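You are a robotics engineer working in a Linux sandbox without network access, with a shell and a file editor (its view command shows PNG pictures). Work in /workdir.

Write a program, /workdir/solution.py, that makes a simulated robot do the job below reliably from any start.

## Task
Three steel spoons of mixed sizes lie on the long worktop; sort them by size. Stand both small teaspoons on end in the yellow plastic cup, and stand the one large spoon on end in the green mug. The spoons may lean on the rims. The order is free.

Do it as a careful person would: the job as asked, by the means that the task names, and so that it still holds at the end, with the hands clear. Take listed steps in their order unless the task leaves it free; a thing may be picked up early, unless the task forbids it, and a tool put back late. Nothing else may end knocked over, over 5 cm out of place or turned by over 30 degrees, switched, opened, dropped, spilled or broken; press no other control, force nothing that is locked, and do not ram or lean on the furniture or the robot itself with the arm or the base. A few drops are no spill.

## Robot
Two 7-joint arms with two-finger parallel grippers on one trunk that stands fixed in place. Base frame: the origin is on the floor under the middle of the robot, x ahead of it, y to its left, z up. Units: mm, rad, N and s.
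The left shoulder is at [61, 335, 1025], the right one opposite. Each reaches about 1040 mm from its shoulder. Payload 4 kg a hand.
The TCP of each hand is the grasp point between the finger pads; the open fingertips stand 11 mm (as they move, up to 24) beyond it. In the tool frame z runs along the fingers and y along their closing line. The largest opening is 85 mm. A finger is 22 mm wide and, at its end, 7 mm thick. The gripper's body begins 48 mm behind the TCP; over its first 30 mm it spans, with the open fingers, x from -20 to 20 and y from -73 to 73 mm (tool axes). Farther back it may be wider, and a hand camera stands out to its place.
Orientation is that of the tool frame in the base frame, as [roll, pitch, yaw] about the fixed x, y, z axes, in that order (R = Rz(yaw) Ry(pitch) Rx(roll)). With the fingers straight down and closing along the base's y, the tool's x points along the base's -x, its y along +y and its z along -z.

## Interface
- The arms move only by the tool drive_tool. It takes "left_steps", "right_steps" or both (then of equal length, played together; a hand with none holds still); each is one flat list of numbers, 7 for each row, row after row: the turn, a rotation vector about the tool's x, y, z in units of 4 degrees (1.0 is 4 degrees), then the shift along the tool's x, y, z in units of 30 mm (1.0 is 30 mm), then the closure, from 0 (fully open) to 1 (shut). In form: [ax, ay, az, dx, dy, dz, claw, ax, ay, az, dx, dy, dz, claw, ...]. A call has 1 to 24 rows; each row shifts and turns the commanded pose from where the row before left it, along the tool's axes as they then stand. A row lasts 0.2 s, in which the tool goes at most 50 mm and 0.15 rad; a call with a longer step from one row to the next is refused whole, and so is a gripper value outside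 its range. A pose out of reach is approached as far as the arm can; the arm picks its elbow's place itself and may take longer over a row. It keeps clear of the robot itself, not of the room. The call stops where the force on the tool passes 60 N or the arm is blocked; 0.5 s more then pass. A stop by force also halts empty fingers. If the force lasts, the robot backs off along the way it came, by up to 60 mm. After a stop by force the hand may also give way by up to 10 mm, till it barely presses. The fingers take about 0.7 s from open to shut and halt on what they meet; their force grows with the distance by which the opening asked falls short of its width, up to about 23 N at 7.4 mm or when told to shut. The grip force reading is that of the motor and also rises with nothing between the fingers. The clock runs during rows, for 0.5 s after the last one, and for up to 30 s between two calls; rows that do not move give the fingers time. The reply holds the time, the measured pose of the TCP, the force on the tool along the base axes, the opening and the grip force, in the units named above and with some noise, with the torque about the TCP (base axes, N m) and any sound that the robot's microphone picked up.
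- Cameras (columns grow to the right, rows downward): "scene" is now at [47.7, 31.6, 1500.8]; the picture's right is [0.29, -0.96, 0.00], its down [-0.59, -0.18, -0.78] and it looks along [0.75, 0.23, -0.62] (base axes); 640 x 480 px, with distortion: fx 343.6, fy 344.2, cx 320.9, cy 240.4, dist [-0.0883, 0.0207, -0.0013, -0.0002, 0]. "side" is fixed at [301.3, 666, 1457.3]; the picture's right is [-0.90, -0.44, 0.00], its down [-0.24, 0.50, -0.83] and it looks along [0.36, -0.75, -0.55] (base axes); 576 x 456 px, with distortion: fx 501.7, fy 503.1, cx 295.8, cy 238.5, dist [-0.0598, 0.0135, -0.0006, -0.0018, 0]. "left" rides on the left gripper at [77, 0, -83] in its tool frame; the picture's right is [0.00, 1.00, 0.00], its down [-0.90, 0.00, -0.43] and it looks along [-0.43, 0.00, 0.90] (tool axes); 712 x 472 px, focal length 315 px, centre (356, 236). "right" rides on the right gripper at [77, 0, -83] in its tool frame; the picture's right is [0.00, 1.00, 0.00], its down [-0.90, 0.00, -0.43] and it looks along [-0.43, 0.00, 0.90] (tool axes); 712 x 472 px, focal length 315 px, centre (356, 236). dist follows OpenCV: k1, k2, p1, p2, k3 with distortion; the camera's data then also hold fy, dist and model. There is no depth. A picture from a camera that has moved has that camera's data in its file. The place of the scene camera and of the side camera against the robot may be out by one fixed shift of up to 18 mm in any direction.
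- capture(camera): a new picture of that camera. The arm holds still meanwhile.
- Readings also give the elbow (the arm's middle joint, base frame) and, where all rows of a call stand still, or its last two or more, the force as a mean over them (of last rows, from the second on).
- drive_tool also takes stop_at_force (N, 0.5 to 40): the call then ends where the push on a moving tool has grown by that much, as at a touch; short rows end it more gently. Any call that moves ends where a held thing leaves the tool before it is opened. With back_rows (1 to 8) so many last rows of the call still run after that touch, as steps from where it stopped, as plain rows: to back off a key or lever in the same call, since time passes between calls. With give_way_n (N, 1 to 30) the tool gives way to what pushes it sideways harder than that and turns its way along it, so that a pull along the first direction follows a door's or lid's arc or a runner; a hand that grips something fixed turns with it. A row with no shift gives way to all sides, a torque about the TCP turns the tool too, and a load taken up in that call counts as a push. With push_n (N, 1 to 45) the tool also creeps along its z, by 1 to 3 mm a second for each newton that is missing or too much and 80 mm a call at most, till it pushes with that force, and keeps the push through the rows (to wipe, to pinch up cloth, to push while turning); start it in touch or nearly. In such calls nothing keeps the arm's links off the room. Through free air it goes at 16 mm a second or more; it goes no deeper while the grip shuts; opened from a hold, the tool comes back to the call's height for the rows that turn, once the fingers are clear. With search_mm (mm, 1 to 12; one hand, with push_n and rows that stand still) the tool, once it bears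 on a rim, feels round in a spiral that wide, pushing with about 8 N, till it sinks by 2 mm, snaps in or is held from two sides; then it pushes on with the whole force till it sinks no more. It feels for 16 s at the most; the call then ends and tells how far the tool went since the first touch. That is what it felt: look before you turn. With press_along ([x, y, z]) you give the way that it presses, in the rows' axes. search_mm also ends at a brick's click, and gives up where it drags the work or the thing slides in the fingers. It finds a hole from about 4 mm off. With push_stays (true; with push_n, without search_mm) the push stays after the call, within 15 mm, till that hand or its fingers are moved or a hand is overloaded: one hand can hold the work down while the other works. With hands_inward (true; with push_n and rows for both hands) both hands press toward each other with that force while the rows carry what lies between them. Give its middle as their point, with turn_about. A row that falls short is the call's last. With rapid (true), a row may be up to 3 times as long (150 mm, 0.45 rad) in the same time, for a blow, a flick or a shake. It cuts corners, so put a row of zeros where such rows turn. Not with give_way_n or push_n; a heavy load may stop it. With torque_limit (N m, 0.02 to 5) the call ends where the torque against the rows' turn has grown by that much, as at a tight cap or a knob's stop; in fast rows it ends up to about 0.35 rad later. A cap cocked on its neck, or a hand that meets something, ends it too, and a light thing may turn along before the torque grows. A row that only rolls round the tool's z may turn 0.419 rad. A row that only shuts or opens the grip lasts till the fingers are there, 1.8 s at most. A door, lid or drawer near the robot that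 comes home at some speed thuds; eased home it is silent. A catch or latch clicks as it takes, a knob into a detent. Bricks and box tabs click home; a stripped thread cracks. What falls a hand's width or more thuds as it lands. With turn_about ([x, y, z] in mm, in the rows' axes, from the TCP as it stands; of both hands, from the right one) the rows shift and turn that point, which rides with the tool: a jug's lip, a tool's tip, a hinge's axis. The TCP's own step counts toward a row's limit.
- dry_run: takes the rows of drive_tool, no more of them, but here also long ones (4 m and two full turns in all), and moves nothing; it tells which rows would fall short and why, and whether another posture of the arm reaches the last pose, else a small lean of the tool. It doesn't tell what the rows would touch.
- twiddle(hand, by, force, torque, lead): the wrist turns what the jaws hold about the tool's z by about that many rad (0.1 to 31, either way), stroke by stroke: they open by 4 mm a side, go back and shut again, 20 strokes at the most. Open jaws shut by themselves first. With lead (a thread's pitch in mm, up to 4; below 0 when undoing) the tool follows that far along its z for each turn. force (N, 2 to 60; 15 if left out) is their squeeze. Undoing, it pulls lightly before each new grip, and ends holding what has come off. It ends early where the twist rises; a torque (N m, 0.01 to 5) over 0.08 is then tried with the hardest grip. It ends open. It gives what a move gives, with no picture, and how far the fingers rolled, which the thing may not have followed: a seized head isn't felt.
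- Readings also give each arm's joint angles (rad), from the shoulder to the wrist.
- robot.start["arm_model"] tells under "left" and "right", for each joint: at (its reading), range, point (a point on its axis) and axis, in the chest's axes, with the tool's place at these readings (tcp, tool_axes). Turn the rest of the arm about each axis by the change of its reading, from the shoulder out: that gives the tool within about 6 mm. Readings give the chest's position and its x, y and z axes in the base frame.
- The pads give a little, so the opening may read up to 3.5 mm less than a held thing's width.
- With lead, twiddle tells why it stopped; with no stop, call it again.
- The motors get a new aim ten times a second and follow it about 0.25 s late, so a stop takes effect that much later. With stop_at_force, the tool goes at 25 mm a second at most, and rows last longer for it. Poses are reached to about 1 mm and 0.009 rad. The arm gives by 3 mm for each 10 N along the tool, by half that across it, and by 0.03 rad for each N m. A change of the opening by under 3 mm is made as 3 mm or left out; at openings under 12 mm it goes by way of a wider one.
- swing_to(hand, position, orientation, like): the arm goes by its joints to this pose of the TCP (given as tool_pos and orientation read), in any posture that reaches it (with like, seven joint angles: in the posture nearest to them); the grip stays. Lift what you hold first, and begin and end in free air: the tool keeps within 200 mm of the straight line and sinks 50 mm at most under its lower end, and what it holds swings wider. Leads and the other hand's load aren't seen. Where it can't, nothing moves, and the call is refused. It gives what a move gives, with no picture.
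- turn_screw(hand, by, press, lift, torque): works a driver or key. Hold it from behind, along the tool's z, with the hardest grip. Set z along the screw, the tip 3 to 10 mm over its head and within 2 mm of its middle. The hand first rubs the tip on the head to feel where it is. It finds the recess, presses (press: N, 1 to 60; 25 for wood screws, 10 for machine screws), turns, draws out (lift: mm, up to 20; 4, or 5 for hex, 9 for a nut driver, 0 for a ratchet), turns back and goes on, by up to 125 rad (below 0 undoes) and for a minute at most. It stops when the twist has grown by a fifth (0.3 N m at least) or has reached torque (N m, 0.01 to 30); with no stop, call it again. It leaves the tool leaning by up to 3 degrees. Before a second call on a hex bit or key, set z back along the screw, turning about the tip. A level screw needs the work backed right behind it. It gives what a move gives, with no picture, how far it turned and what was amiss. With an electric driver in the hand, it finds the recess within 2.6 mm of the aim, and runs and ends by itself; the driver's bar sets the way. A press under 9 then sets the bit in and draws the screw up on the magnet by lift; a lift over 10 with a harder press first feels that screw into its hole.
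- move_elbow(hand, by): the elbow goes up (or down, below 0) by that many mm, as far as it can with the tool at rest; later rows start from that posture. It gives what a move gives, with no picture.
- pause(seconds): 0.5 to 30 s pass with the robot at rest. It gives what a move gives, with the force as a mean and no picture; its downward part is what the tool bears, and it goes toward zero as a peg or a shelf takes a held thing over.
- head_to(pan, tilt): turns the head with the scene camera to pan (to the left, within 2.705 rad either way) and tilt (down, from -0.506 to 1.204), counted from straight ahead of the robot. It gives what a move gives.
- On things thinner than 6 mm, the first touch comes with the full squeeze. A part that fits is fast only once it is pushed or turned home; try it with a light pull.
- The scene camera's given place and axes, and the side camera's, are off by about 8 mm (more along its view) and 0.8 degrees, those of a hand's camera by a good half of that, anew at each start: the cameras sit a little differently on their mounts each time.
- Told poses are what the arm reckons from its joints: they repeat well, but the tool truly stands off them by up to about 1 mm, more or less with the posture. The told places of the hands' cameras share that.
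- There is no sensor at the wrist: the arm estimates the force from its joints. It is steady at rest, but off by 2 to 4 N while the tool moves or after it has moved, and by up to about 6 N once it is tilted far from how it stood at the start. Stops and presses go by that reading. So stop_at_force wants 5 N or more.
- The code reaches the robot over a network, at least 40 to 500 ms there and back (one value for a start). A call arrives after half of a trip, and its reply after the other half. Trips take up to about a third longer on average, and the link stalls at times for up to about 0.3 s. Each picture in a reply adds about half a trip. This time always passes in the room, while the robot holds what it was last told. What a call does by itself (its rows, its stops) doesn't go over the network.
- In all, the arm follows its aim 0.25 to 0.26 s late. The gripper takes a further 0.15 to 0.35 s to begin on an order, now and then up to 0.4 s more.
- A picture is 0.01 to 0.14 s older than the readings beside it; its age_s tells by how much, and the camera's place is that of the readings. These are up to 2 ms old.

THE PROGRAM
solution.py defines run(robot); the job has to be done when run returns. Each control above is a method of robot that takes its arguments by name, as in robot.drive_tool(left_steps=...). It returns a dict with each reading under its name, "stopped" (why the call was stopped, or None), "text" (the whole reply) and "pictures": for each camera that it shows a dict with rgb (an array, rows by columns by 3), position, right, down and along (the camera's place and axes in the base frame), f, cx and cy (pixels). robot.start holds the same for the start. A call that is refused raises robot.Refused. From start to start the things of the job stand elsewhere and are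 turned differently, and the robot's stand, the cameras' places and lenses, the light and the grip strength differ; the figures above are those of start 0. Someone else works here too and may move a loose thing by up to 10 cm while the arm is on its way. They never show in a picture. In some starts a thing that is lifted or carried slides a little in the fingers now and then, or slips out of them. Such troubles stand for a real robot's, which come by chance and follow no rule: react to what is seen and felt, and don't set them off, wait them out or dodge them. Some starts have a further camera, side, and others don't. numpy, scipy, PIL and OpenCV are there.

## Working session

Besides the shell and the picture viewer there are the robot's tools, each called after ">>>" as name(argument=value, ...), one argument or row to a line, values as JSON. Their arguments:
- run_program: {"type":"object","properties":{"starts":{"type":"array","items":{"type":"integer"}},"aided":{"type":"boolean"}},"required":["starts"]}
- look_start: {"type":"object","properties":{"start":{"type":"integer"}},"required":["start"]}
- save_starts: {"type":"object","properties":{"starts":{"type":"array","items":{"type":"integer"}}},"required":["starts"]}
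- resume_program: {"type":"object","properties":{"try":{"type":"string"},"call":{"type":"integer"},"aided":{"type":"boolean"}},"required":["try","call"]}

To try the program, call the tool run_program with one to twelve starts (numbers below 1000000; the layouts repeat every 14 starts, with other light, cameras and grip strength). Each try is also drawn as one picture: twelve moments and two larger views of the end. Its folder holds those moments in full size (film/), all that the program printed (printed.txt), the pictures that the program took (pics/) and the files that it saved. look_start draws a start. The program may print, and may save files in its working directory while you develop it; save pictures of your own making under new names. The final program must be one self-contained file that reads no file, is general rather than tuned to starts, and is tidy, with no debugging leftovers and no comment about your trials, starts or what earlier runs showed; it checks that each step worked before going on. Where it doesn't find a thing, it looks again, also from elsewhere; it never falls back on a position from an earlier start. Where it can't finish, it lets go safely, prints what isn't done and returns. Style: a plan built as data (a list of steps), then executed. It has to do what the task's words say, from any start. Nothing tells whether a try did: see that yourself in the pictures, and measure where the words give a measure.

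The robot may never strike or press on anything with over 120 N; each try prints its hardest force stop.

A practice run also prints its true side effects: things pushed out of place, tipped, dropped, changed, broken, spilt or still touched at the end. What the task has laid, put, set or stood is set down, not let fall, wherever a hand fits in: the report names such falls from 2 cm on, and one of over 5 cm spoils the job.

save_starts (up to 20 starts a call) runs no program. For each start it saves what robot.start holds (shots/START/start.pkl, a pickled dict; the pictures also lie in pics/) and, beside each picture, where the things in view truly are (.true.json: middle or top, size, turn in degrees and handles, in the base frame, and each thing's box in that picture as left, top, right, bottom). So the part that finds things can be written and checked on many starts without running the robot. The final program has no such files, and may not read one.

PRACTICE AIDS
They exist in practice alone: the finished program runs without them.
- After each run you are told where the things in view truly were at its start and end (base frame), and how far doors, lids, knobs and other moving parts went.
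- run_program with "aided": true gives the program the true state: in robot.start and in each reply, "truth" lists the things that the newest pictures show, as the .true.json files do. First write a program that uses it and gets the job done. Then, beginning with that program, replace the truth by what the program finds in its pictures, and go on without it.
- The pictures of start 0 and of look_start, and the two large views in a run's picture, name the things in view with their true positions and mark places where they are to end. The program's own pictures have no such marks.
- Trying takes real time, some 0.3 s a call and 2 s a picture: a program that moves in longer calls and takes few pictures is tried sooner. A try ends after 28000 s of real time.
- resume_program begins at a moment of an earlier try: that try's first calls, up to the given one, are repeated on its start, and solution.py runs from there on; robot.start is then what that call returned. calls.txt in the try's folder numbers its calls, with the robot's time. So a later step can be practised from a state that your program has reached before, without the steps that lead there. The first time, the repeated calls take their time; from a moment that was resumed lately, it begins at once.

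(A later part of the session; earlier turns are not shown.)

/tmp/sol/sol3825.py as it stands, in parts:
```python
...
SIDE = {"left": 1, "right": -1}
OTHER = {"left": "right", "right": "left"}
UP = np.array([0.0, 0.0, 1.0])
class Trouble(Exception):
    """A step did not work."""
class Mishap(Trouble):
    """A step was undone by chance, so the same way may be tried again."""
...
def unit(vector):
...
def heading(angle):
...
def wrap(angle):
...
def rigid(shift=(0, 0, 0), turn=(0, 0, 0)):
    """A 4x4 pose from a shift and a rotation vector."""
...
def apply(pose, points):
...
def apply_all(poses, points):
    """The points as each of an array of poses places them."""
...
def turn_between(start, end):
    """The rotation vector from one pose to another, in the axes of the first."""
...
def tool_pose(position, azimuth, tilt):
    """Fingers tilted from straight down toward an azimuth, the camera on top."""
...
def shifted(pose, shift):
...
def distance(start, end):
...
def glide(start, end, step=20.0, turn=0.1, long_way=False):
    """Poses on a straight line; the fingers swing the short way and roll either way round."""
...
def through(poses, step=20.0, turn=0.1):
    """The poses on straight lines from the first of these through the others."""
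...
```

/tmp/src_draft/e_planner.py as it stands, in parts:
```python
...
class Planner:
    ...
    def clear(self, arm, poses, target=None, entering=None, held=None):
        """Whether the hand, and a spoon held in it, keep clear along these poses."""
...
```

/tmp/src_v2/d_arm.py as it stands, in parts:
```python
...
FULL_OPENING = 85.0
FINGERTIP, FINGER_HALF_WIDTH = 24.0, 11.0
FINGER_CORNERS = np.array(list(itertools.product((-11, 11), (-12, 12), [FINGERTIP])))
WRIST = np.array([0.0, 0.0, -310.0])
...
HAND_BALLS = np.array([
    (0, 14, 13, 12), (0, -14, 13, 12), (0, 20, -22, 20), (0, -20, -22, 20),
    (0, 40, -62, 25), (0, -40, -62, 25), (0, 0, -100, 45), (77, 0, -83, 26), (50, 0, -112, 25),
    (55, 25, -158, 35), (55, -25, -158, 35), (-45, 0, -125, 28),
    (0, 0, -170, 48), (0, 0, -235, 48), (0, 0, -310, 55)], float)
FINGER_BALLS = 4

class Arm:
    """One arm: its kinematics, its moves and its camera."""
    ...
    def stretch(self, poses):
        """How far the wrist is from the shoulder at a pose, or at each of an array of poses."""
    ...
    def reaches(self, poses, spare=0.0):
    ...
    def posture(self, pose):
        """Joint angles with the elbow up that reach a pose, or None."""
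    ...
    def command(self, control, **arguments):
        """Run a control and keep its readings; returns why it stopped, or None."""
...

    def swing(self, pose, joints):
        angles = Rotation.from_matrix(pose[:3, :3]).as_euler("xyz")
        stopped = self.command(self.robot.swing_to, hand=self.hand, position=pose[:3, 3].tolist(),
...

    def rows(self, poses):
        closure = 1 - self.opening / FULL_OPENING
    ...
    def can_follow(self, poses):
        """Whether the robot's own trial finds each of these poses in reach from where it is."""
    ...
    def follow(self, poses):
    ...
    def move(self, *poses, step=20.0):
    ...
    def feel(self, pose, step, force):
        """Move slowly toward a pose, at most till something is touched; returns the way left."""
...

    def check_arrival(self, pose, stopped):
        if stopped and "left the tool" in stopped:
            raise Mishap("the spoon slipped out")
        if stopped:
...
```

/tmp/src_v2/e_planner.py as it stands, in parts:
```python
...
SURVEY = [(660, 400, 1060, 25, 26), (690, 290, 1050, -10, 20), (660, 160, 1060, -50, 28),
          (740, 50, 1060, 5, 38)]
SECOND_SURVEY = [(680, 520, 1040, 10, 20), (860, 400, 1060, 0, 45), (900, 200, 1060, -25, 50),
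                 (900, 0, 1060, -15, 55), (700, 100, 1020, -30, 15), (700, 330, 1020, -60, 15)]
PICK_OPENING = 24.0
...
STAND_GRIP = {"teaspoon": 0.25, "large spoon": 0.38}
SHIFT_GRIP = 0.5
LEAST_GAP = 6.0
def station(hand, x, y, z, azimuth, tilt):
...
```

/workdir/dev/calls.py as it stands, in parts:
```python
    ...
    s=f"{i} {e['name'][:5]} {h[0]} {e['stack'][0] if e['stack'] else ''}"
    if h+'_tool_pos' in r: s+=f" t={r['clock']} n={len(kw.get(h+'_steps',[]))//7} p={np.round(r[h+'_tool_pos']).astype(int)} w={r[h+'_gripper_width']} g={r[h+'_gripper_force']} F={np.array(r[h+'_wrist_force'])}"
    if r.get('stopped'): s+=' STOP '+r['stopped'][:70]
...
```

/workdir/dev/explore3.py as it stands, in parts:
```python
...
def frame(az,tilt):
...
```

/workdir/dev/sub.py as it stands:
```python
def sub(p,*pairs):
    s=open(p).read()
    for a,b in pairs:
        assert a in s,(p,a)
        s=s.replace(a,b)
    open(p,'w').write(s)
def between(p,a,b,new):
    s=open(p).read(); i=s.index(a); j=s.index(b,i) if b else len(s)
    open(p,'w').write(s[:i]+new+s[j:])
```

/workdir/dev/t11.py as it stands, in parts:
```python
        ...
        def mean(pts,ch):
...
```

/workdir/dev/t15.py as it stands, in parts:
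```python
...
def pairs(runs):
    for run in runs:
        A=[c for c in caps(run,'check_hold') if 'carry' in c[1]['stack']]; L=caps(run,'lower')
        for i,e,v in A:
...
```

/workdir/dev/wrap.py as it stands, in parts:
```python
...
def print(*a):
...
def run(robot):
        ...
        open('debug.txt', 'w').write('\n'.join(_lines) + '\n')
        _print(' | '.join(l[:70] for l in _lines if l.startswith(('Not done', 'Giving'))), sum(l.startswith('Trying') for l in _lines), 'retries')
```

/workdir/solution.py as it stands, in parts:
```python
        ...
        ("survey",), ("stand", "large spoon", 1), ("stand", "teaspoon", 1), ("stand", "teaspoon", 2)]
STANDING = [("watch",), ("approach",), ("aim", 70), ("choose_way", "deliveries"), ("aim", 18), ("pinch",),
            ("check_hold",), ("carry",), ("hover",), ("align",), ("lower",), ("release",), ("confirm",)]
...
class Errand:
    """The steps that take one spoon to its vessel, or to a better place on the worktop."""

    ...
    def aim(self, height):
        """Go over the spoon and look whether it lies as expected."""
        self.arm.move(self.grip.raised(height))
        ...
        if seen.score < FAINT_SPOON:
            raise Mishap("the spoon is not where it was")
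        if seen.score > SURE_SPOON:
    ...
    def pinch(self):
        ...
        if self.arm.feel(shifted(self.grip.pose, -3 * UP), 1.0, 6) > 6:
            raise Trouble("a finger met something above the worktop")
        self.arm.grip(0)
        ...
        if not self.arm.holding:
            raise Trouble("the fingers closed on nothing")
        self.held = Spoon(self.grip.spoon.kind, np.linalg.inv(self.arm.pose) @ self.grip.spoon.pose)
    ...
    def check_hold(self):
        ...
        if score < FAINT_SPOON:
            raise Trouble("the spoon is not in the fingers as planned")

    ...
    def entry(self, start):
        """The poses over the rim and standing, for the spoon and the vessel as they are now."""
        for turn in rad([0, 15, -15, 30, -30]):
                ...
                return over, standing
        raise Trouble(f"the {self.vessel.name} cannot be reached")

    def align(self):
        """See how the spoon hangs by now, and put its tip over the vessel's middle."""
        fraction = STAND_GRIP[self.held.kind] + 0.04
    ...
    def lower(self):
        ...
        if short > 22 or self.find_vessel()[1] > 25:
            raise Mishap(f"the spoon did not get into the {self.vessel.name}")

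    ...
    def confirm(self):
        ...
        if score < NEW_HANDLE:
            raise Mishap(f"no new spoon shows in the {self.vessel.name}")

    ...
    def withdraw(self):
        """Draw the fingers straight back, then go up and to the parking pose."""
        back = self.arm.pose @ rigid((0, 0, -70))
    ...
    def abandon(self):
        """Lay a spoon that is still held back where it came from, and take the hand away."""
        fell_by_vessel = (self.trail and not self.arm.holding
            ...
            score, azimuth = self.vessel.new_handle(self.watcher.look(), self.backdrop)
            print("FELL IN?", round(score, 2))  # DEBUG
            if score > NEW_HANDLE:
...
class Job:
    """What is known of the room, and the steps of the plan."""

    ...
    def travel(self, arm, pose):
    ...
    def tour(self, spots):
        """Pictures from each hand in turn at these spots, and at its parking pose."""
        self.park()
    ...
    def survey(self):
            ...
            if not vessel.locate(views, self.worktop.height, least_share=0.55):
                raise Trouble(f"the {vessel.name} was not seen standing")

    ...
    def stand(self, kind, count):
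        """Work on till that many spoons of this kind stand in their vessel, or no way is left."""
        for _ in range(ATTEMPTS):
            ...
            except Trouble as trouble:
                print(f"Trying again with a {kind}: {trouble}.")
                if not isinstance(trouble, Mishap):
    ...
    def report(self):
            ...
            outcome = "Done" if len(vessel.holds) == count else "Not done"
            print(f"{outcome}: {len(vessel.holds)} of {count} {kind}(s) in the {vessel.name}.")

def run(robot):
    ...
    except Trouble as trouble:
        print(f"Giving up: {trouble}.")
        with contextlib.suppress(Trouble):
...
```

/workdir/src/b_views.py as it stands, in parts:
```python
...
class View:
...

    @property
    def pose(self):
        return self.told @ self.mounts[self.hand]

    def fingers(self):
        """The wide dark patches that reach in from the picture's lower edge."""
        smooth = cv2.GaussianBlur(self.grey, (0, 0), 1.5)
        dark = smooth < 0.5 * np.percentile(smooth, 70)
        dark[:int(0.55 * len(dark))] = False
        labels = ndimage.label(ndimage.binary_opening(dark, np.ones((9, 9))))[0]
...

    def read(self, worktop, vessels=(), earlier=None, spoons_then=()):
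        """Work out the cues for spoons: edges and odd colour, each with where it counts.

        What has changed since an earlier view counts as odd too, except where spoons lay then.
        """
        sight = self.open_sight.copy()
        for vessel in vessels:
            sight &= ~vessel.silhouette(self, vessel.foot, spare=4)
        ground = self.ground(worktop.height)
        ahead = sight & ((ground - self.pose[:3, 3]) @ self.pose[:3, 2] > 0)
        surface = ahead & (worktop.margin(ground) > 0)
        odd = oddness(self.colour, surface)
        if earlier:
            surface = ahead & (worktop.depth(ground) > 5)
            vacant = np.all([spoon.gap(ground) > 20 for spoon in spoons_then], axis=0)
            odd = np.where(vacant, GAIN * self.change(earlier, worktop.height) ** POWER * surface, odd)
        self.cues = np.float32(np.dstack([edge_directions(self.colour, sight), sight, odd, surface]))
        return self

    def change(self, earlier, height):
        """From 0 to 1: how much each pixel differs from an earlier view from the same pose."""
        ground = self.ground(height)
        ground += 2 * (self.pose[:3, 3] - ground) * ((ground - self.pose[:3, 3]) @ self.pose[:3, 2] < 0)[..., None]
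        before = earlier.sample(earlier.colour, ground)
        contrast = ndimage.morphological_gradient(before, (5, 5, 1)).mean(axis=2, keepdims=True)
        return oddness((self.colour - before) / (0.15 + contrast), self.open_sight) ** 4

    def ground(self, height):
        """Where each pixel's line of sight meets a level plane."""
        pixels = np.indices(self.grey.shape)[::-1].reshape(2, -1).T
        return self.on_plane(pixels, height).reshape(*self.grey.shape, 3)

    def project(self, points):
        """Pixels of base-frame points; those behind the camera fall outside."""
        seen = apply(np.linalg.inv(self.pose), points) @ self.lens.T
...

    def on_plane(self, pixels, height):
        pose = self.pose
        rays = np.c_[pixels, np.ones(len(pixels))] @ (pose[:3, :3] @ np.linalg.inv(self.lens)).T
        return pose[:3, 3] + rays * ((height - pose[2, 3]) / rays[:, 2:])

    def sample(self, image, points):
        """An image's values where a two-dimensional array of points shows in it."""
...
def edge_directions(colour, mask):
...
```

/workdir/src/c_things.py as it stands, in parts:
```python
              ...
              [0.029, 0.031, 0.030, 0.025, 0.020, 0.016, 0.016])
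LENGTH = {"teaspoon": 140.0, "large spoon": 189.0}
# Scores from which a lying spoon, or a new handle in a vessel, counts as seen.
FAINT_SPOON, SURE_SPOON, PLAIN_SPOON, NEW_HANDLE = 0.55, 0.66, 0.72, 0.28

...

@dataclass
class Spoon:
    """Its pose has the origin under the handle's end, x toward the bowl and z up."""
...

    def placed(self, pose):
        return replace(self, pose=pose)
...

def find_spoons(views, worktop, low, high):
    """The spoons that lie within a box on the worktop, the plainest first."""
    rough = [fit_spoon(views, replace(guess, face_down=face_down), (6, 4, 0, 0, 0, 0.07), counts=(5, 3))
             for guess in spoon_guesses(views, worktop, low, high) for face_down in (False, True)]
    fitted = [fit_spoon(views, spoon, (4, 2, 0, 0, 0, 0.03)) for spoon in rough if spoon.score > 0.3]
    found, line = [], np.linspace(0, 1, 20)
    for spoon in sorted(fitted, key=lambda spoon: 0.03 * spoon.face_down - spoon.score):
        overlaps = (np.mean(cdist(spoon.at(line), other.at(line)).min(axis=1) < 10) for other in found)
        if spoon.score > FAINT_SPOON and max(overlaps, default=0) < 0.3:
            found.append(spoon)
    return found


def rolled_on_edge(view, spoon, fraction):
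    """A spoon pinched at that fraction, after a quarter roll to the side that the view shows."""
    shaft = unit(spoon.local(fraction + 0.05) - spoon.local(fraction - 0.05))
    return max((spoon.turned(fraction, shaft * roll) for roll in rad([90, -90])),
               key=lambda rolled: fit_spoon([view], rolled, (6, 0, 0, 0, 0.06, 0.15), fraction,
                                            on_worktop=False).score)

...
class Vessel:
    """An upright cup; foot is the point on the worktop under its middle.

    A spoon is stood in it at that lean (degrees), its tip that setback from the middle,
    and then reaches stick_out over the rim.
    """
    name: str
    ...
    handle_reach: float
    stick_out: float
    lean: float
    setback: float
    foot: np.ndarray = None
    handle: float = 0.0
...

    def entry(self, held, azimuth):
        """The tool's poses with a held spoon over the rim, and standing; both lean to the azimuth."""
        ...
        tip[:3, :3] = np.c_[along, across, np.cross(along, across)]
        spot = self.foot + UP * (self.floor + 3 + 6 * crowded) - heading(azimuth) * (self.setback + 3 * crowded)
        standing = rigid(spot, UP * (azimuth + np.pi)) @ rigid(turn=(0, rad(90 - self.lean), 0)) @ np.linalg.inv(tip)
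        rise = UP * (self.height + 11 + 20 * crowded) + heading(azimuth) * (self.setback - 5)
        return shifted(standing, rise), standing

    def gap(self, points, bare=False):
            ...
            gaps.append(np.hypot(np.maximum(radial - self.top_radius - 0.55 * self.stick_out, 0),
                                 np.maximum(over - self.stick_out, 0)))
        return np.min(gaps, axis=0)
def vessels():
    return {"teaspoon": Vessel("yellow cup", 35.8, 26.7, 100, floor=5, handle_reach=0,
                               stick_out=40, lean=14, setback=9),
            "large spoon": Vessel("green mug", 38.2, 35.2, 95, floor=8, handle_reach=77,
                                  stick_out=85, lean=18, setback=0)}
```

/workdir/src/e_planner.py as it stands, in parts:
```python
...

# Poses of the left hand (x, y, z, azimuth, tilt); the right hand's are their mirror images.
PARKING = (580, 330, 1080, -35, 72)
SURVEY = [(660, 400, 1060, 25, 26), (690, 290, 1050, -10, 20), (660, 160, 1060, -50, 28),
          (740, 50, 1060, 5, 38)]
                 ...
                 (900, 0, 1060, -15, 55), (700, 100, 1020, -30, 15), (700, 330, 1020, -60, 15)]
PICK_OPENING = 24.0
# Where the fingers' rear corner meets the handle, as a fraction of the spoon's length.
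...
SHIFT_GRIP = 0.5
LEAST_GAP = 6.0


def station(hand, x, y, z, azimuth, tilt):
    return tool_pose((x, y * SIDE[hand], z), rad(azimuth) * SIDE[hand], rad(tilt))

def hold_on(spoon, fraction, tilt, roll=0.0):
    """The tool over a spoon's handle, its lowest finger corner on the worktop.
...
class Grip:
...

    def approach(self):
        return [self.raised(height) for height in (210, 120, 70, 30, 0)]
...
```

```bash
cd /workdir && python3 - <<'EOF'
import sys; sys.path.insert(0,'dev')
from sub import *
between('src/b_views.py','    def read(self','    def project(self','''    def read(self, worktop, vessels=(), earlier=None, spoons_then=()):
        """Work out the cues for spoons: edges and odd colour, each with where it counts.

        With an earlier view, what has changed is odd instead, except where spoons lay then.
        """
        sight = self.open_sight.copy()
        for vessel in vessels:
            sight &= ~vessel.silhouette(self, vessel.foot, spare=4)
        ground = self.on_plane(self.pixels(), worktop.height)
        surface = sight & (self.rays(self.pixels())[..., 2] < 0)
        if earlier:
            surface &= worktop.depth(ground) > 5
            vacant = np.all([spoon.gap(ground) > 30 for spoon in spoons_then], axis=0)
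            odd = 1.3 * np.sqrt(self.change(earlier)) * surface * vacant
        else:
            surface &= worktop.margin(ground) > 0
            odd = oddness(self.colour, surface)
        self.cues = np.float32(np.dstack([edge_directions(self.colour, sight), sight, odd, surface]))
        return self

    def change(self, earlier):
        """From 0 to 1: how much each pixel differs from an earlier view from the same pose."""
        before = earlier.sample(earlier.colour, self.pose[:3, 3] + 400 * self.rays(self.pixels()))
        contrast = ndimage.morphological_gradient(before, (5, 5, 1)).mean(axis=2, keepdims=True)
        return oddness((self.colour - before) / (0.15 + contrast), self.open_sight) ** 4

    def pixels(self):
        return np.dstack(np.indices(self.grey.shape)[::-1])

    def rays(self, pixels):
        inverse = self.pose[:3, :3] @ np.linalg.inv(self.lens)
        return pixels @ inverse[:, :2].T + inverse[:, 2]

''')
between('src/b_views.py','    def on_plane(self','    def sample(self','''    def on_plane(self, pixels, height):
        place, rays = self.pose[:3, 3], self.rays(pixels)
        return place + rays * ((height - place[2]) / rays[..., 2:])

''')
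sub('src/c_things.py',
('''    def placed(self, pose):''','''    @property
    def hull(self):
        return apply(self.pose, self.shape(HULL))

    def placed(self, pose):'''),
("FAINT_SPOON, SURE_SPOON, PLAIN_SPOON, NEW_HANDLE = 0.55, 0.66, 0.72, 0.28","FAINT_SPOON, SURE_SPOON, PLAIN_SPOON, NEW_HANDLE = 0.6, 0.66, 0.72, 0.28"),
('''    stick_out: float
    lean: float
    setback: float
''','''    stick_out: float
'''),
('''    """An upright cup; foot is the point on the worktop under its middle.

    A spoon is stood in it at that lean (degrees), its tip that setback from the middle,
    and then reaches stick_out over the rim.
    """''','''    """An upright cup; foot is the point under its middle, stick_out a spoon's height over its rim."""'''),
('''floor=5, handle_reach=0,
                               stick_out=40, lean=14, setback=9)''','floor=5, handle_reach=0, stick_out=40)'),
('''floor=8, handle_reach=77,
                                  stick_out=85, lean=18, setback=0)''','floor=8, handle_reach=77, stick_out=85)'),
('def entry(self, held, azimuth):','def entry(self, held, azimuth, lean):'),
('''(self.floor + 3 + 6 * crowded) - heading(azimuth) * (self.setback + 3 * crowded)
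        standing = rigid(spot, UP * (azimuth + np.pi)) @ rigid(turn=(0, rad(90 - self.lean), 0)) @ np.linalg.inv(tip)
        rise = UP * (self.height + 11 + 20 * crowded) + heading(azimuth) * (self.setback - 5)
        return shifted(standing, rise), standing''','''(self.floor + 4 + 6 * crowded) - heading(azimuth) * (9 + 3 * crowded)
        upright = rigid(spot, UP * (azimuth + np.pi)) @ rigid(turn=(0, np.pi / 2 - lean, 0))
        standing = upright @ np.linalg.inv(tip)
        return shifted(standing, UP * (self.height + 10 + 20 * crowded) + heading(azimuth) * 4), standing'''),
('np.maximum(over - self.stick_out, 0)))','over - np.clip(over, 0, self.stick_out)))'))
between('src/c_things.py','def find_spoons','def rolled_on_edge','''def find_spoons(views, worktop, low, high):
    """Whatever looks like a spoon that lies within a box on the worktop."""
    rough = [fit_spoon(views, replace(guess, face_down=face_down), (6, 4, 0, 0, 0, 0.07), counts=(5, 3))
             for guess in spoon_guesses(views, worktop, low, high) for face_down in (False, True)]
    fitted = [fit_spoon(views, spoon, (4, 2, 0, 0, 0, 0.03)) for spoon in rough if spoon.score > 0.35]
    return [spoon for spoon in fitted if spoon.score > FAINT_SPOON]


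def distinct(spoons):
    """The best of each set of spoons that share a bowl or a handle, the plainest first."""
    kept, line, bowl = [], np.linspace(0, 1, 20), BOWL_BOTTOM[0]
    for spoon in sorted(spoons, key=lambda spoon: 0.03 * spoon.face_down - spoon.score):
        if not any(np.mean(cdist(spoon.at(line), other.at(line)).min(axis=1) < 10) > 0.3
                   or np.linalg.norm(spoon.at(bowl) - other.at(bowl)) < 24 for other in kept):
            kept.append(spoon)
    return kept


''')
sub('src/d_arm.py',
('''    (0, 14, 13, 12), (0, -14, 13, 12), (0, 20, -22, 20), (0, -20, -22, 20),
''','''    (5, 15, 17, 7), (5, -15, 17, 7), (-5, 15, 17, 7), (-5, -15, 17, 7),
    (0, 15, 0, 12), (0, -15, 0, 12), (0, 20, -26, 20), (0, -20, -26, 20),
'''),('FINGER_BALLS = 4','FINGER_BALLS = 8'),
('''    @property
    def holding(self):
        return self.opening == 0 and self.width > 1 and self.readings[self.hand + "_gripper_force"] > 5
''','''    @property
    def squeeze(self):
        return self.readings[self.hand + "_gripper_force"]

    @property
    def holding(self):
        return self.opening == 0 and self.width > 1 and self.squeeze > 2
'''),
('''    def check_arrival(self''','''    def press_down(self, poses, force):
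        """Go along up to 24 poses, creeping down as far as it takes to press with that force."""
        stopped = self.command(self.robot.drive_tool, push_n=force,
                               press_along=(-UP @ self.pose[:3, :3]).tolist(), **self.rows(poses))
        self.check_arrival(self.pose, stopped)

    def check_arrival(self'''))
between('src/e_planner.py','def hold_on',None,'''def ramp(value):
    return np.clip(value, 0, 1)


def hold_on(spoon, fraction, tilt, roll=0.0):
    """The tool over a spoon's handle, its lowest finger corner on the worktop.

    A tilt above 0 points the fingers toward the bowl; the camera is always on top.
    """
    hold = rigid(turn=(roll, 0, 0)) @ tool_pose((0, 0, 0), 0 if tilt >= 0 else np.pi, abs(tilt))
    lift = abs(np.sin(roll)) * (PICK_OPENING / 2 + 7)
    return shifted(hold, [fraction * spoon.length, 0, lift] - apply(hold, REAR_CORNER))


def touch_on(spoon, fraction, azimuth, tilt):
    """The tool with its lowest finger corner just over a point of a spoon."""
    hold = tool_pose((0, 0, 0), azimuth, tilt)
    return shifted(hold, spoon.length * np.array([fraction, 0, 0.11]) - apply(hold, REAR_CORNER))


@dataclass
class Grip:
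    """A way to take a lying spoon: hold is the tool's pose in the spoon's frame."""
    arm: Arm
    spoon: Spoon
    hold: np.ndarray

    @property
    def pose(self):
        return self.spoon.pose @ self.hold

    @property
    def held(self):
        """The spoon in the tool's frame."""
        return self.spoon.placed(np.linalg.inv(self.hold))

    def raised(self, height):
        """The pose over the grip, drawn toward the shoulder to stay in reach."""
        inward = unit((self.arm.shoulder - self.pose[:3, 3]) * [1, 1, 0])
        return shifted(self.pose, UP * height + inward * 0.42 * max(0, height - 30))

    def approach(self):
        return [self.raised(height) for height in (210, 120, 70, 30, 0)]

    def skimming(self, turn):
        """The tool turned like that, the spoon's middle in its place and just off the worktop."""
        held = self.held
        lowest = apply(turn, np.r_[held.hull, FINGER_CORNERS])[:, 2].min()
        clearance = 10 + 10 * abs((turn @ held.pose)[2, 0])
        x, y, _ = self.spoon.at(0.5) - apply(turn, held.at(0.5))
        return shifted(turn, (x, y, self.spoon.pose[2, 3] + clearance - lowest))


@dataclass
class Way:
    """The tool's poses for a move: to a vessel that it enters at an azimuth, or to a new place."""
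    low: list
    high: list = field(default_factory=list)
    azimuth: float = 0.0
    laid: Spoon = None


class Routes:
    """The least risky ways from the first of some turns, over a lattice of turns, places and heights."""
    STEP = 20.0

    def __init__(self, planner, grip, turns, first=0, shift=np.zeros(3), levels=(0, 24)):
        low = np.floor((np.minimum(shift, 0)[:2] - (160, 240)) / self.STEP)
        high = np.ceil((np.maximum(shift, 0)[:2] + (140, 240)) / self.STEP)
        spans = [self.STEP * np.arange(a, b + 1) for a, b in zip(low, high)]
        shifts = np.stack(np.meshgrid(*spans, levels, indexing="ij"), axis=-1)
        self.poses = np.array([np.tile(turn, (*shifts.shape[:3], 1, 1)) for turn in turns])
        self.poses[..., :3, 3] += shifts
        self.risk = np.full(self.poses.shape[:4], np.inf)
        reached = grip.arm.reaches(self.poses, spare=2)
        self.risk[reached] = planner.risk(grip, self.poses[reached])
        self.total = np.full(self.risk.shape, np.inf)
        self.total[(first, *(-low).astype(int), 0)] = 0
        while True:
            better = np.minimum(self.total, ndimage.minimum_filter(self.total, 3) + self.risk)
            if np.array_equal(better, self.total):
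                break
            self.total = better

    def best(self, extra, count):
        """The ways to the few nodes where the risk so far and this further risk are least."""
        totals = (self.total + extra).ravel()
        for node in np.argsort(totals)[:count]:
            if np.isfinite(totals[node]):
                yield self.way_to(np.unravel_index(node, self.total.shape))

    def way_to(self, node):
        way = [self.poses[node]]
        while self.total[node] > 0:
            near = np.array(list(itertools.product(
                *(range(max(i - 1, 0), min(i + 2, n)) for i, n in zip(node, self.total.shape)))))
            node = tuple(near[np.argmin(self.total[tuple(near.T)] + 0.1 * np.abs(near - node).sum(axis=1))])
            way.append(self.poses[node])
        return way[::-1]


class Planner:
    """Chooses grips and ways that are in reach and keep clear of everything known."""

    def __init__(self, arms, worktop, vessels, lying):
        self.arms, self.worktop, self.vessels, self.lying = arms, worktop, vessels, lying
        self.barred = []

    def room(self, points, *ignored):
        """Each point's distance from the nearest vessel or lying spoon, but for those ignored."""
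        return np.min([thing.gap(points) for thing in (*self.vessels.values(), *self.lying)
                       if not any(thing is other for other in ignored)], axis=0)

    def gaps(self, arm, poses, target=None, held=None, entering=None):
        """At each pose, how near the hand and a spoon in it come to anything but the target."""
        balls, radii, body = apply_all(poses, HAND_BALLS[:, :3]), HAND_BALLS[:, 3], np.s_[:, FINGER_BALLS:]
        other_hand = apply(station(OTHER[arm.hand], *PARKING), HAND_BALLS[FINGER_BALLS - 2:, :3])
        gaps = [(balls[..., 2] - self.worktop.height - radii)[body], (self.worktop.gap(balls) - radii)[body],
                self.room(balls, target, entering) - radii]
        gaps += [np.linalg.norm(balls - ball, axis=-1) - radii - 70 for ball in other_hand]
        if entering:
            gaps.append((entering.gap(balls, bare=True) - radii)[body])
        if held:
            gaps.append(self.room(apply_all(poses, held.hull), target, entering))
        return np.min([gap.min(axis=1) for gap in gaps], axis=0)

    def open_way(self, arm, poses, spare=0.0, least=LEAST_GAP, **context):
        return arm.reaches(poses, spare).all() and self.gaps(arm, poses, **context).min() > least

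    def exposure(self, grip, poses):
        """How bad a slip would be at each pose, by where the spoon would land and topple to."""
        worktop, length = self.worktop, grip.spoon.length
        end, tip = np.moveaxis(apply_all(poses, grip.held.at(np.array([0.0, 1.0]))), -2, 0)
        height = np.maximum((end + tip)[..., 2] / 2 - worktop.height, 20)
        scatter, back = 10 + 0.35 * height, (end - tip) * [1, 1, 0]
        back /= np.linalg.norm(back, axis=-1, keepdims=True) + 1e-9
        along = 0.3 * (height[..., None] - 20) + length * np.array([0, 0.2, 0.4, 0.7, 1])
        landed = tip[..., None, :] + along[..., None] * back[..., None, :]
        landed[..., 2] = worktop.height
        middle = landed[..., 2, :]
        far = np.min([np.linalg.norm(middle - arm.shoulder, axis=-1) for arm in self.arms.values()], axis=0)
        return (1 + height / 60 + 3 * ramp((far - 780) / 140)
                + 12 * ramp(1 - worktop.depth(middle) / (45 + 2 * scatter)) ** 2
                + 12 * ramp(1 - worktop.depth(tip) / (45 + scatter)) ** 2
                + 10 * ramp(1 - worktop.clearing(landed) / (25 + scatter[..., None])).mean(axis=-1)
                + 3 * ramp(1 - self.room(landed, grip.spoon).min(axis=-1) / (20 + scatter / 2)))

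    def risk(self, grip, poses):
        """The cost of passing each pose; no more of the spoon may come near things than lies so now."""
        hulls = apply_all([grip.pose, *poses], grip.held.hull)
        room = np.minimum(self.room(hulls, grip.spoon), self.worktop.gap(hulls))
        tight, gaps = (room < LEAST_GAP).sum(axis=1), self.gaps(grip.arm, poses, grip.spoon)
        nearness = 6 * ramp(1 - np.minimum(gaps, room[1:].min(axis=1)) / 30) + 3 * tight[1:]
        return np.where((gaps > LEAST_GAP) & (tight[1:] <= tight[0]),
                        self.exposure(grip, poses) + nearness, np.inf)

    def workable(self, grip, target, spare=0.0):
        return (not any(arm is grip.arm and distance(pose, grip.pose) < 10
                        and np.linalg.norm(turn_between(pose, grip.pose)) < 0.06 for arm, pose in self.barred)
                and self.open_way(grip.arm, grip.approach(), spare, target=target)
                and grip.arm.posture(grip.approach()[0]) is not None)

    def entries(self, arm, held, least=LEAST_GAP):
        """Azimuths at which a held spoon can be stood, with the poses over the rim and standing."""
        vessel = self.vessels[held.kind]
        x, y, _ = vessel.foot - arm.shoulder
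        azimuths = np.arctan2(y, x) + rad([0, 15, -15, 30, -30, 45, -45, 60, -60])
        for azimuth in sorted(azimuths, key=vessel.handle_in_the_way):
            for lean in rad([14, 6]):
                poses = vessel.entry(held, azimuth, lean)
                if self.open_way(arm, poses, least=least, entering=vessel):
                    yield azimuth, *poses
                    break

    def stand_grips(self, spoon, target=None, tilts=(20, 15, 26, 10, 32), spare=0.0):
        """Grips from which a spoon can be stood in its vessel, the best first."""
        for tilt in rad(tilts):
            hold = hold_on(spoon, STAND_GRIP[spoon.kind], tilt)
            for arm in sorted(self.arms.values(), key=lambda arm: arm.stretch(spoon.pose @ hold)):
                grip = Grip(arm, spoon, hold)
                if self.workable(grip, target or spoon, spare) and any(self.entries(arm, grip.held)):
                    yield grip

    def stand_ways(self, grip):
        """Ways to the vessel: low while the spoon is turned upright, then up and over the rim."""
        held, vessel = grip.held, self.vessels[grip.spoon.kind]
        entries = list(self.entries(grip.arm, held))[:5]
        for long_way, (azimuth, over, _) in itertools.product((False, True), entries):
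            turns = [grip.skimming(turn) for turn in (grip.pose, *glide(grip.pose, over, np.inf, long_way=long_way))]
            if len(turns) > 45:
                continue
            routes = Routes(self, grip, turns, shift=vessel.foot - grip.spoon.at(0.5))
            ends, tops = routes.poses[-1], self.beside(vessel, over, routes.poses[-1])
            extra = np.full(routes.total.shape, np.inf)
            extra[-1] = 5 * routes.risk[-1] + self.leg(grip, ends, tops) + self.leg(grip, tops, over)
            for low in routes.best(extra, 150):
                top = self.beside(vessel, over, low[-1])
                if (self.open_way(grip.arm, glide(low[-1], top), target=grip.spoon, held=held)
                        and self.open_way(grip.arm, glide(top, over), target=grip.spoon, held=held, entering=vessel)):
                    yield Way(low, [top, over], azimuth)
                    break

    @staticmethod
    def beside(vessel, over, starts):
        """Where the tool, coming from each start, has risen high enough to cross the rim."""
        offset = (starts - over)[..., :2, 3]
        tops = over + 0 * starts
        tops[..., :2, 3] += offset * ramp((vessel.top_radius + 40) / np.linalg.norm(offset, axis=-1, keepdims=True))
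        return tops

    def leg(self, grip, starts, ends):
        """The exposure along straight moves that do not turn."""
        rows = 1 + np.linalg.norm((ends - starts)[..., :3, 3], axis=-1) / CARRY_STEP
        return rows * np.mean([self.exposure(grip, starts + (ends - starts) * part)
                               for part in (0.2, 0.5, 0.8)], axis=0)

    def shift_grips(self, spoon):
        """Grips by the middle of the handle, for a spoon that has to be laid anew first."""
        leans = sorted(itertools.product(range(-45, 46, 9), (0, 8, -8, 16, -16)),
                       key=lambda lean: abs(lean[0]) + 3 * abs(lean[1]))
        for tilt, roll in rad(leans):
            hold = hold_on(spoon, SHIFT_GRIP + 0.1 * (tilt < 0), tilt, roll)
            for arm in self.arms.values():
                if self.workable(Grip(arm, spoon, hold), spoon, spare=6):
                    yield Grip(arm, spoon, hold)

    def shift_ways(self, grip):
        """Low ways to a place where the spoon lies right for being stood in its vessel."""
        spoon, yaws = grip.spoon, rad(np.arange(-160, 161, 8))
        turns = [grip.skimming(rigid(turn=UP * yaw) @ grip.pose) for yaw in yaws]
        for way in self.free_places(grip, Routes(self, grip, turns, first=len(yaws) // 2),
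                                    hold_on(spoon, STAND_GRIP[spoon.kind], rad(20))):
            if any(self.stand_grips(way.laid, spoon, tilts=(20,), spare=20)):
                yield way

    def drag_grips(self, spoon):
        """A fingertip on its bowl or handle, for a spoon that the fingers cannot get round."""
        options = list(itertools.product((BOWL_BOTTOM[0], 0.15), rad(range(0, 360, 15)), rad(range(0, 61, 12))))
        ranked = []
        for arm in self.arms.values():
            grips = [Grip(arm, spoon, touch_on(spoon, *option)) for option in options]
            gaps = self.gaps(arm, [grip.pose for grip in grips], spoon)
            ranked += zip(np.dot(options, (-15, 0, 8)) - np.minimum(gaps, 25), grips)
        for _, grip in sorted(ranked, key=lambda pair: pair[0]):
            if self.workable(grip, spoon, spare=6):
                yield grip

    def drag_ways(self, grip):
        """Ways along the worktop to a place where the spoon can be taken from above."""
        return self.free_places(grip, Routes(self, grip, [grip.pose], levels=[0]),
                                hold_on(grip.spoon, SHIFT_GRIP, 0))

    def free_places(self, grip, routes, next_hold):
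        """The routes that leave the spoon clear of everything, and in reach for the next hold."""
        spoon, places = grip.spoon, routes.poses @ grip.held.pose
        places[..., 2, 3] = self.worktop.height
        hulls = apply_all(places, spoon.shape(HULL))
        suits = (np.any([arm.reaches(places @ next_hold, 25) for arm in self.arms.values()], axis=0)
                 & grip.arm.reaches(places @ grip.hold, 10)
                 & (self.worktop.margin(hulls).min(axis=-1) > 25) & (self.room(hulls, spoon).min(axis=-1) > 30))
        suits[..., 1:] = False
        for low in routes.best(np.where(suits, 12 * routes.risk, np.inf), 300):
            pose = low[-1] @ grip.held.pose
            laid = spoon.placed(shifted(pose, UP * (self.worktop.height - pose[2, 3])))
            if len(low) > 2 and self.open_way(grip.arm, Grip(grip.arm, laid, grip.hold).approach(), target=spoon):
                yield Way(low, laid=laid)

    def handling(self, kind):
        """The most direct method that works for a spoon of this kind: its name, grip and ways."""
        methods = {"stand": (self.stand_grips, self.stand_ways, 3),
                   "shift": (self.shift_grips, self.shift_ways, 8),
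                   "drag": (self.drag_grips, self.drag_ways, 40)}
        for method, (grips, ways, tries) in methods.items():
            for spoon in (spoon for spoon in self.lying if spoon.kind == kind):
                for grip in itertools.islice(grips(spoon), tries):
                    if any(ways(grip)):
                        return method, grip, ways
        return None, None, None
''')
sub('src/e_planner.py',('LEAST_GAP = 6.0','LEAST_GAP = 6.0\nCARRY_STEP = 30.0'))
sub('src/d_arm.py',('FINGERTIP, FINGER_HALF_WIDTH = 24.0, 11.0\nFINGER_CORNERS = np.array(list(itertools.product((-11, 11), (-12, 12), [FINGERTIP])))',
 'FINGER_CORNERS = np.array(list(itertools.product((-11, 11), (-12, 12), [24])))\nREAR_CORNER = (-11, 0, 24)'))
sub('src/c_things.py',('    def entry(self','''    def handle_in_the_way(self, azimuth):
        """Whether a spoon in it leans toward a hand that comes at this azimuth."""
        return any(abs(wrap(azimuth - leaning)) > rad(110) for leaning in self.holds)

    def entry(self'''))
EOF
cat > src/f_job.py <<'EOF'


# ---------------------------------------------------------------- the job

COUNT = {"teaspoon": 2, "large spoon": 1}
WORK_AREA = (500, -800), (1100, 800)
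TRAVEL_HEIGHT = 250.0
FIRM_SQUEEZE, DRAG_FORCE = 12.0, 10.0
ATTEMPTS = 10

PLAN = [("survey",), ("stand", "teaspoon", 1), ("stand", "teaspoon", 2), ("stand", "large spoon", 1),
        ("survey",), ("stand", "large spoon", 1), ("stand", "teaspoon", 1), ("stand", "teaspoon", 2)]
ERRANDS = {
    "stand": [("watch",), ("approach",), ("aim", 70), ("choose_way",), ("aim", 18), ("pinch",), ("check_hold",),
              ("carry",), ("hover",), ("align",), ("lower",), ("release",), ("confirm",)],
    "shift": [("approach",), ("aim", 70), ("choose_way",), ("aim", 18), ("pinch",),
              ("carry",), ("lay",), ("aim", 70), ("rise",)],
    "drag": [("approach",), ("aim", 120), ("choose_way",), ("aim", 50), ("drag",), ("rise",), ("look_round",)],
}


def execute(actor, steps):
    for name, *arguments in steps:
        getattr(actor, name)(*arguments)


class Errand:
    """The steps that take one spoon to its vessel, or to a better place on the worktop."""

    def __init__(self, job, grip, ways):
        self.job, self.planner, self.grip, self.ways, self.arm = job, job.planner, grip, ways, grip.arm
        self.watcher, self.vessel = job.arms[OTHER[grip.arm.hand]], job.vessels[grip.spoon.kind]
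        self.backdrop = self.way = self.held = self.pinched_width = self.lost_at = None
        self.trail = []

    def look(self):
        return self.arm.look().read(self.job.worktop, self.job.vessels.values())

    def find_vessel(self):
        """The idle hand looks whether the vessel was moved; returns its view, and how far."""
        view, before = self.watcher.look(), self.vessel.foot
        self.vessel.locate([view], self.job.worktop.height, least_share=0.55)
        return view, np.linalg.norm(self.vessel.foot - before)

    def watch(self):
        """Picture the vessel beforehand, to tell later what has come to it."""
        self.backdrop, _ = self.find_vessel()

    def approach(self):
        self.arm.travel(self.grip.approach()[0])
        self.arm.grip(PICK_OPENING)

    def aim(self, height):
        """Go over the spoon and look whether it lies as expected."""
        self.arm.move(self.grip.raised(height))
        seen = fit_spoon([self.look()], self.grip.spoon, (7, 5, 0, 0, 0, 0.07))
        print("AIM", height, round(seen.score, 2), (seen.at(0.5) - self.grip.spoon.at(0.5)).round(1))  # DEBUG
        if seen.score < EXPECTED_SPOON:
            raise Mishap("the spoon is not where it was")
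        if seen.score > SURE_SPOON:
            self.grip.spoon.pose = seen.pose

    def choose_way(self):
        for way in itertools.islice(self.ways(self.grip), 10):
            if self.arm.can_follow(through([self.grip.pose, *way.low, *way.high])):
                self.way = way
                print("WAY", len(way.low), np.degrees(way.azimuth).round(), way.low[-1][:3, 3].round())  # DEBUG
                return
        raise Trouble("the arm cannot move the spoon from this grip")

    def pinch(self):
        self.arm.move(self.grip.raised(5), step=5)
        if self.arm.feel(shifted(self.grip.pose, -3 * UP), 1.0, 6) > 6:
            raise Trouble("a finger met something above the worktop")
        self.arm.grip(0)
        if self.arm.squeeze < FIRM_SQUEEZE:
            print("WEAK", self.arm.squeeze)  # DEBUG
            self.arm.grip(PICK_OPENING)
            self.arm.move(shifted(self.arm.pose, 2 * UP))
            self.arm.grip(0)
        print("PINCH", self.arm.width, self.arm.squeeze)  # DEBUG
        if not self.arm.holding:
            raise Trouble("the fingers closed on nothing")
        self.held = self.grip.spoon.placed(np.linalg.inv(self.arm.pose) @ self.grip.spoon.pose)
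        self.held.pose[1, 3] = self.grip.held.pose[1, 3]
        self.pinched_width, self.trail = self.arm.width, [self.arm.pose]

    def in_hand(self):
        return self.held.placed(self.arm.pose @ self.held.pose)

    def check_hold(self):
        score = fit_spoon([self.look()], self.in_hand(), (4, 2, 0, 0, 0, 0.03)).score
        print("HOLD", round(score, 2))  # DEBUG
        if score < EXPECTED_SPOON:
            raise Trouble("the spoon is not in the fingers as planned")

    def take_along(self, poses, step):
        self.arm.follow(through([self.arm.pose, *poses], step, 0.145))
        self.trail += poses
        if not self.arm.holding:
            raise Mishap("the spoon slipped out")

    def carry(self):
        self.take_along(self.way.low[:1], 4)
        self.take_along(self.way.low[1:], CARRY_STEP)

    def entry(self, start):
        """The poses over the rim and standing, for the spoon and the vessel as they are now."""
        entries = sorted(self.planner.entries(self.arm, self.held, least=0),
                         key=lambda entry: abs(wrap(entry[0] - self.way.azimuth)))
        for azimuth, over, standing in entries:
            if self.planner.open_way(self.arm, glide(start, over), spare=-5, least=0,
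                                     target=self.grip.spoon, entering=self.vessel):
                self.way.azimuth = azimuth
                return over, standing
        raise Trouble(f"the {self.vessel.name} cannot be reached")

    def hover(self):
        top, over = self.way.high
        if self.find_vessel()[1]:
            top = shifted(self.arm.pose, UP * (top - self.arm.pose)[2, 3])
            over, _ = self.entry(top)
        self.take_along([top, over], CARRY_STEP)

    def align(self):
        """See how the spoon hangs by now, and put its tip over the vessel's middle."""
        fraction = STAND_GRIP[self.held.kind] + 0.04
        for _ in range(3):
            spoon = self.in_hand()
            if self.arm.width < 0.5 * self.pinched_width:
                spoon = rolled_on_edge(self.arm.look().read(self.job.worktop), spoon, fraction)
                self.pinched_width = self.arm.width
            view, _ = self.find_vessel()
            change = view.change(self.backdrop) * ~self.vessel.silhouette(view, self.vessel.foot, spare=3)
            spoon = hanging_spoon(view, change, spoon, fraction, self.arm.pose[:3, 1])
            self.held.pose = np.linalg.inv(self.arm.pose) @ spoon.pose
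            over, _ = self.entry(self.arm.pose)
            if distance(self.arm.pose, over) < 5:
                return
            self.take_along([over], 12)

    def lower(self):
        _, standing = self.entry(self.arm.pose)
        self.take_along([shifted(standing, UP * 35)], 14)
        short = self.arm.feel(standing, 4, 7)
        print("LOWER", round(short, 1), self.arm.width)  # DEBUG
        if not self.arm.holding:
            raise Mishap("the spoon slipped out")
        if short > 22 or self.find_vessel()[1] > 25:
            raise Mishap(f"the spoon did not get into the {self.vessel.name}")

    def release(self):
        self.arm.grip(20)
        self.job.lying[:] = [spoon for spoon in self.job.lying if spoon is not self.grip.spoon]
        self.vessel.holds.append(self.way.azimuth)
        self.trail = []
        self.withdraw()

    def confirm(self):
        score, azimuth = self.vessel.new_handle(self.find_vessel()[0], self.backdrop)
        print("CONFIRM", round(score, 2), np.degrees(azimuth).round())  # DEBUG
        if score < NEW_HANDLE:
            raise Mishap(f"no new spoon shows in the {self.vessel.name}")

    def lay(self):
        self.grip.spoon.pose = self.way.laid.pose
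        self.arm.feel(shifted(self.grip.pose, -UP), 1.5, 6)
        self.arm.grip(PICK_OPENING)
        self.trail = []

    def drag(self):
        self.arm.grip(0)
        self.arm.move(self.grip.pose, step=10)
        self.arm.press_down([self.arm.pose] * 10, DRAG_FORCE)
        sunk = (self.arm.pose - self.way.low[0])[:3, 3]
        print("SUNK", sunk, self.arm.readings[self.arm.hand + "_wrist_force"])  # DEBUG
        self.arm.press_down(through([shifted(pose, sunk) for pose in self.way.low], 15), DRAG_FORCE)
        self.grip.spoon.pose = self.way.laid.pose
        self.arm.move(self.grip.raised(30))

    def rise(self):
        self.arm.move(self.grip.approach()[0])
        self.arm.park()

    def look_round(self):
        self.job.survey()

    def withdraw(self):
        """Draw the fingers straight back, then go up and to the parking pose."""
        back = self.arm.pose @ rigid((0, 0, -70))
        rise = max(self.job.worktop.height + TRAVEL_HEIGHT - back[2, 3], 0)
        inward = unit((self.arm.shoulder - back[:3, 3]) * [1, 1, 0])
        self.arm.move(back, shifted(back, (UP + 0.4 * inward) * rise), step=15)
        self.arm.park()

    def abandon(self):
        """Lay a spoon that is still held back where it came from, and take the hand away."""
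        if self.trail:
            if self.arm.holding:
                with contextlib.suppress(Trouble):
                    self.arm.move(*self.trail[:0:-1], shifted(self.trail[0], UP * 2), step=CARRY_STEP)
            self.lost_at = self.in_hand().at(1.0)
        self.arm.grip(PICK_OPENING)
        if not self.arm.parked:
            with contextlib.suppress(Trouble):
                self.withdraw()
        self.arm.park()

    def look_in_vessel(self):
        """Count a spoon that was lost over its vessel as standing, if a new handle shows there."""
        if self.backdrop and self.lost_at is not None and self.vessel.gap(self.lost_at * [1, 1, 0]) < 25:
            score, azimuth = self.vessel.new_handle(self.find_vessel()[0], self.backdrop)
            print("FELL IN?", round(score, 2))  # DEBUG
            if score > NEW_HANDLE:
                self.vessel.holds.append(azimuth)


class Job:
    """What is known of the room, and the steps of the plan."""

    def __init__(self, robot):
        readings, self.mounts = dict(robot.start), {hand: np.eye(4) for hand in SIDE}
        self.arms = {hand: Arm(robot, hand, readings, self.mounts) for hand in SIDE}
        self.vessels, self.lying = vessels(), []
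        self.worktop = self.planner = self.first_views = self.first_spoons = None

    def park(self):
        for arm in self.arms.values():
            arm.park()

    def tour(self, spots):
        """Pictures from each hand in turn at these spots, and at its parking pose."""
        self.park()
        views = []
        for arm in self.arms.values():
            for pose in (station(arm.hand, *spot) for spot in (*spots, PARKING)):
                balls = apply(pose, HAND_BALLS[:, :3])
                if spots is SURVEY or min(self.worktop.gap(balls) - HAND_BALLS[:, 3]) > LEAST_GAP:
                    arm.travel(pose)
                    views.append(arm.look())
            arm.park()
        return views

    def survey(self):
        """Find the vessels and the lying spoons; what is missing is looked for again from elsewhere."""
        views = self.tour(SURVEY)
        if self.worktop is None:
            self.worktop = Worktop(views, calibrate(views, self.mounts))
            self.planner = Planner(self.arms, self.worktop, self.vessels, self.lying)
        for vessel in self.vessels.values():
            if not (vessel.locate(views, self.worktop.height)
                    or vessel.locate(self.tour(SECOND_SURVEY), self.worktop.height, least_share=0.55)):
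                raise Trouble(f"the {vessel.name} was not seen standing")
        self.vessels["large spoon"].find_handle(views)
        found = []
        for evidence in self.evidence(views):
            found = distinct(found + find_spoons(evidence, self.worktop, *WORK_AREA))
            print("SURVEY", [(s.kind[:3] + "F" * s.face_down, *s.at(0.5)[:2].round().astype(int).tolist(), round(float(s.score), 2)) for s in found])  # DEBUG
            self.take_stock(found)
            if not any(self.missing(kind, SURE_SPOON) for kind in COUNT):
                break
        if self.first_views is None:
            self.first_views, self.first_spoons = views, [replace(spoon) for spoon in self.lying]

    def evidence(self, views):
        """Views to search: these, what has changed in them since the start, and further ones."""
        room = self.worktop, self.vessels.values()
        yield [view.read(*room) for view in views]
        if self.first_views:
            yield [view.read(*room, first, self.first_spoons) for view, first in zip(views, self.first_views)]
        yield [view.read(*room) for view in self.tour(SECOND_SURVEY)]

    def take_stock(self, found):
        """Keep as many spoons as there are; one that plainly lies there is not in a vessel."""
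        self.lying.clear()
        for kind, count in COUNT.items():
            holds = self.vessels[kind].holds
            spoons = [spoon for rank, spoon in enumerate(spoon for spoon in found if spoon.kind == kind)
                      if rank < (count if spoon.score > PLAIN_SPOON else count - len(holds))]
            del holds[count - len(spoons):]
            self.lying += spoons

    def missing(self, kind, least_score):
        seen = sum(spoon.kind == kind and spoon.score > least_score for spoon in self.lying)
        return seen + len(self.vessels[kind].holds) < COUNT[kind]

    def stand(self, kind, count):
        """Work on till that many spoons of this kind stand in their vessel, or no way is left."""
        for _ in range(ATTEMPTS):
            if len(self.vessels[kind].holds) >= count:
                return
            method, grip, ways = self.planner.handling(kind)
            if method is None:
                return
            print("PLAN", kind, method, grip.arm.hand, grip.spoon.at(0.5).round(), np.degrees(np.arcsin(grip.hold[:2, 2])).round())  # DEBUG
            errand, pose = Errand(self, grip, ways), grip.pose
            try:
                execute(errand, ERRANDS[method])
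            except Trouble as trouble:
                print(f"Trying again with a {kind}: {trouble}.")
                if not isinstance(trouble, Mishap):
                    self.planner.barred.append((grip.arm, pose))
                errand.abandon()
                self.survey()
                if self.missing(kind, FAINT_SPOON):
                    errand.look_in_vessel()

    def report(self):
        for kind, count in COUNT.items():
            vessel = self.vessels[kind]
            outcome = "Done" if len(vessel.holds) == count else "Not done"
            print(f"{outcome}: {len(vessel.holds)} of {count} {kind}(s) in the {vessel.name}.")


def run(robot):
    job = Job(robot)
    try:
        execute(job, PLAN)
    except Trouble as trouble:
        print(f"Giving up: {trouble}.")
        with contextlib.suppress(Trouble):
            job.park()
    job.report()
EOF
python3 - <<'EOF'
import sys; sys.path.insert(0,'dev')
from sub import *
sub('src/c_things.py',('''# Scores from which a lying spoon, or a new handle in a vessel, counts as seen.
FAINT_SPOON, SURE_SPOON, PLAIN_SPOON, NEW_HANDLE = 0.6, 0.66, 0.72, 0.28''','''# Scores from which a spoon counts as seen: where it is expected, and anywhere.
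EXPECTED_SPOON, FAINT_SPOON, SURE_SPOON, PLAIN_SPOON = 0.45, 0.6, 0.66, 0.72'''),
('''@dataclass
class Vessel:''','''NEW_HANDLE = 0.28


@dataclass
class Vessel:'''))
s=open('src/e_planner.py').read()
a=s.index('# Poses of the left hand'); b=s.index('SURVEY = [(660')
s=s[:a]+s[b:]
a=s.index('def station('); b=s.index('def ramp(')
st=s[a:b]; s=s[:a]+s[b:]
a=s.index('SURVEY = [(660'); b=s.index('PICK_OPENING = 24')
sv=s[a:b]; s=s[:a]+s[b:]
open('src/e_planner.py','w').write(s)
sub('src/d_arm.py',('''FINGER_BALLS = 8

''','''FINGER_BALLS = 8
# Stations of the left hand (x, y, z, azimuth, tilt); the right hand's are their mirror images.
PARKING = (580, 330, 1080, -35, 72)
'''+sv+'\n\n'+st[:-1]),
('''    def swing(self, pose, joints):
''','''    def travel(self, pose):
        """Go through free air to a pose, with the elbow up."""
        joints = self.posture(pose)
        if joints is None:
            raise Trouble(f"a pose is out of the {self.hand} arm's reach")
'''),
('''    def rows(self''','''    @property
    def parked(self):
        return distance(self.pose, station(self.hand, *PARKING)) < 8

    def park(self):
        if not self.parked:
            self.travel(station(self.hand, *PARKING))

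    def rows(self'''))
EOF
sed -n 26,60p dev/t8.py
```

```text
  ims=[]
  for i in range(14):
    job=setup(i); o=f'{i}'; im=chart(job)
    for kind in ('teaspoon','teaspoon','large spoon'):
        for _ in range(3):
            t=time.time()
            g,ready=job.planner.handling(kind)
            if g is None: o+=' NOGRIP'; break
            o+=f' | {kind[:3]} {g.arm.hand[0]} {np.degrees(np.arcsin(g.hold[:2,2])).round().astype(int)} {time.time()-t:.0f}s'
            way=next((job.planner.deliveries if ready else job.planner.shifts)(g))
            for k,p in enumerate(way.low+way.high):
                sp=S.Spoon(kind,p@g.held.pose); h=min(1,(sp.at(.5)[2]-790)/110)
                if k%2==0 or k>len(way.low)-2: line(im,sp,(int(255*(1-h)),0 if ready else 170,int(255*h)))
            line(im,g.spoon,(0,0,0)); o+=f' n{len(way.low)}'
            if not ready: o+=' shift'; g.spoon.pose=way.laid.pose
            else: job.lying[:]=[s for s in job.lying if s is not g.spoon]; job.vessels[kind].holds.append(way.azimuth); break
    print(o); ims.append(im)
  mont(ims,3,'v/a.png',1.0)
```

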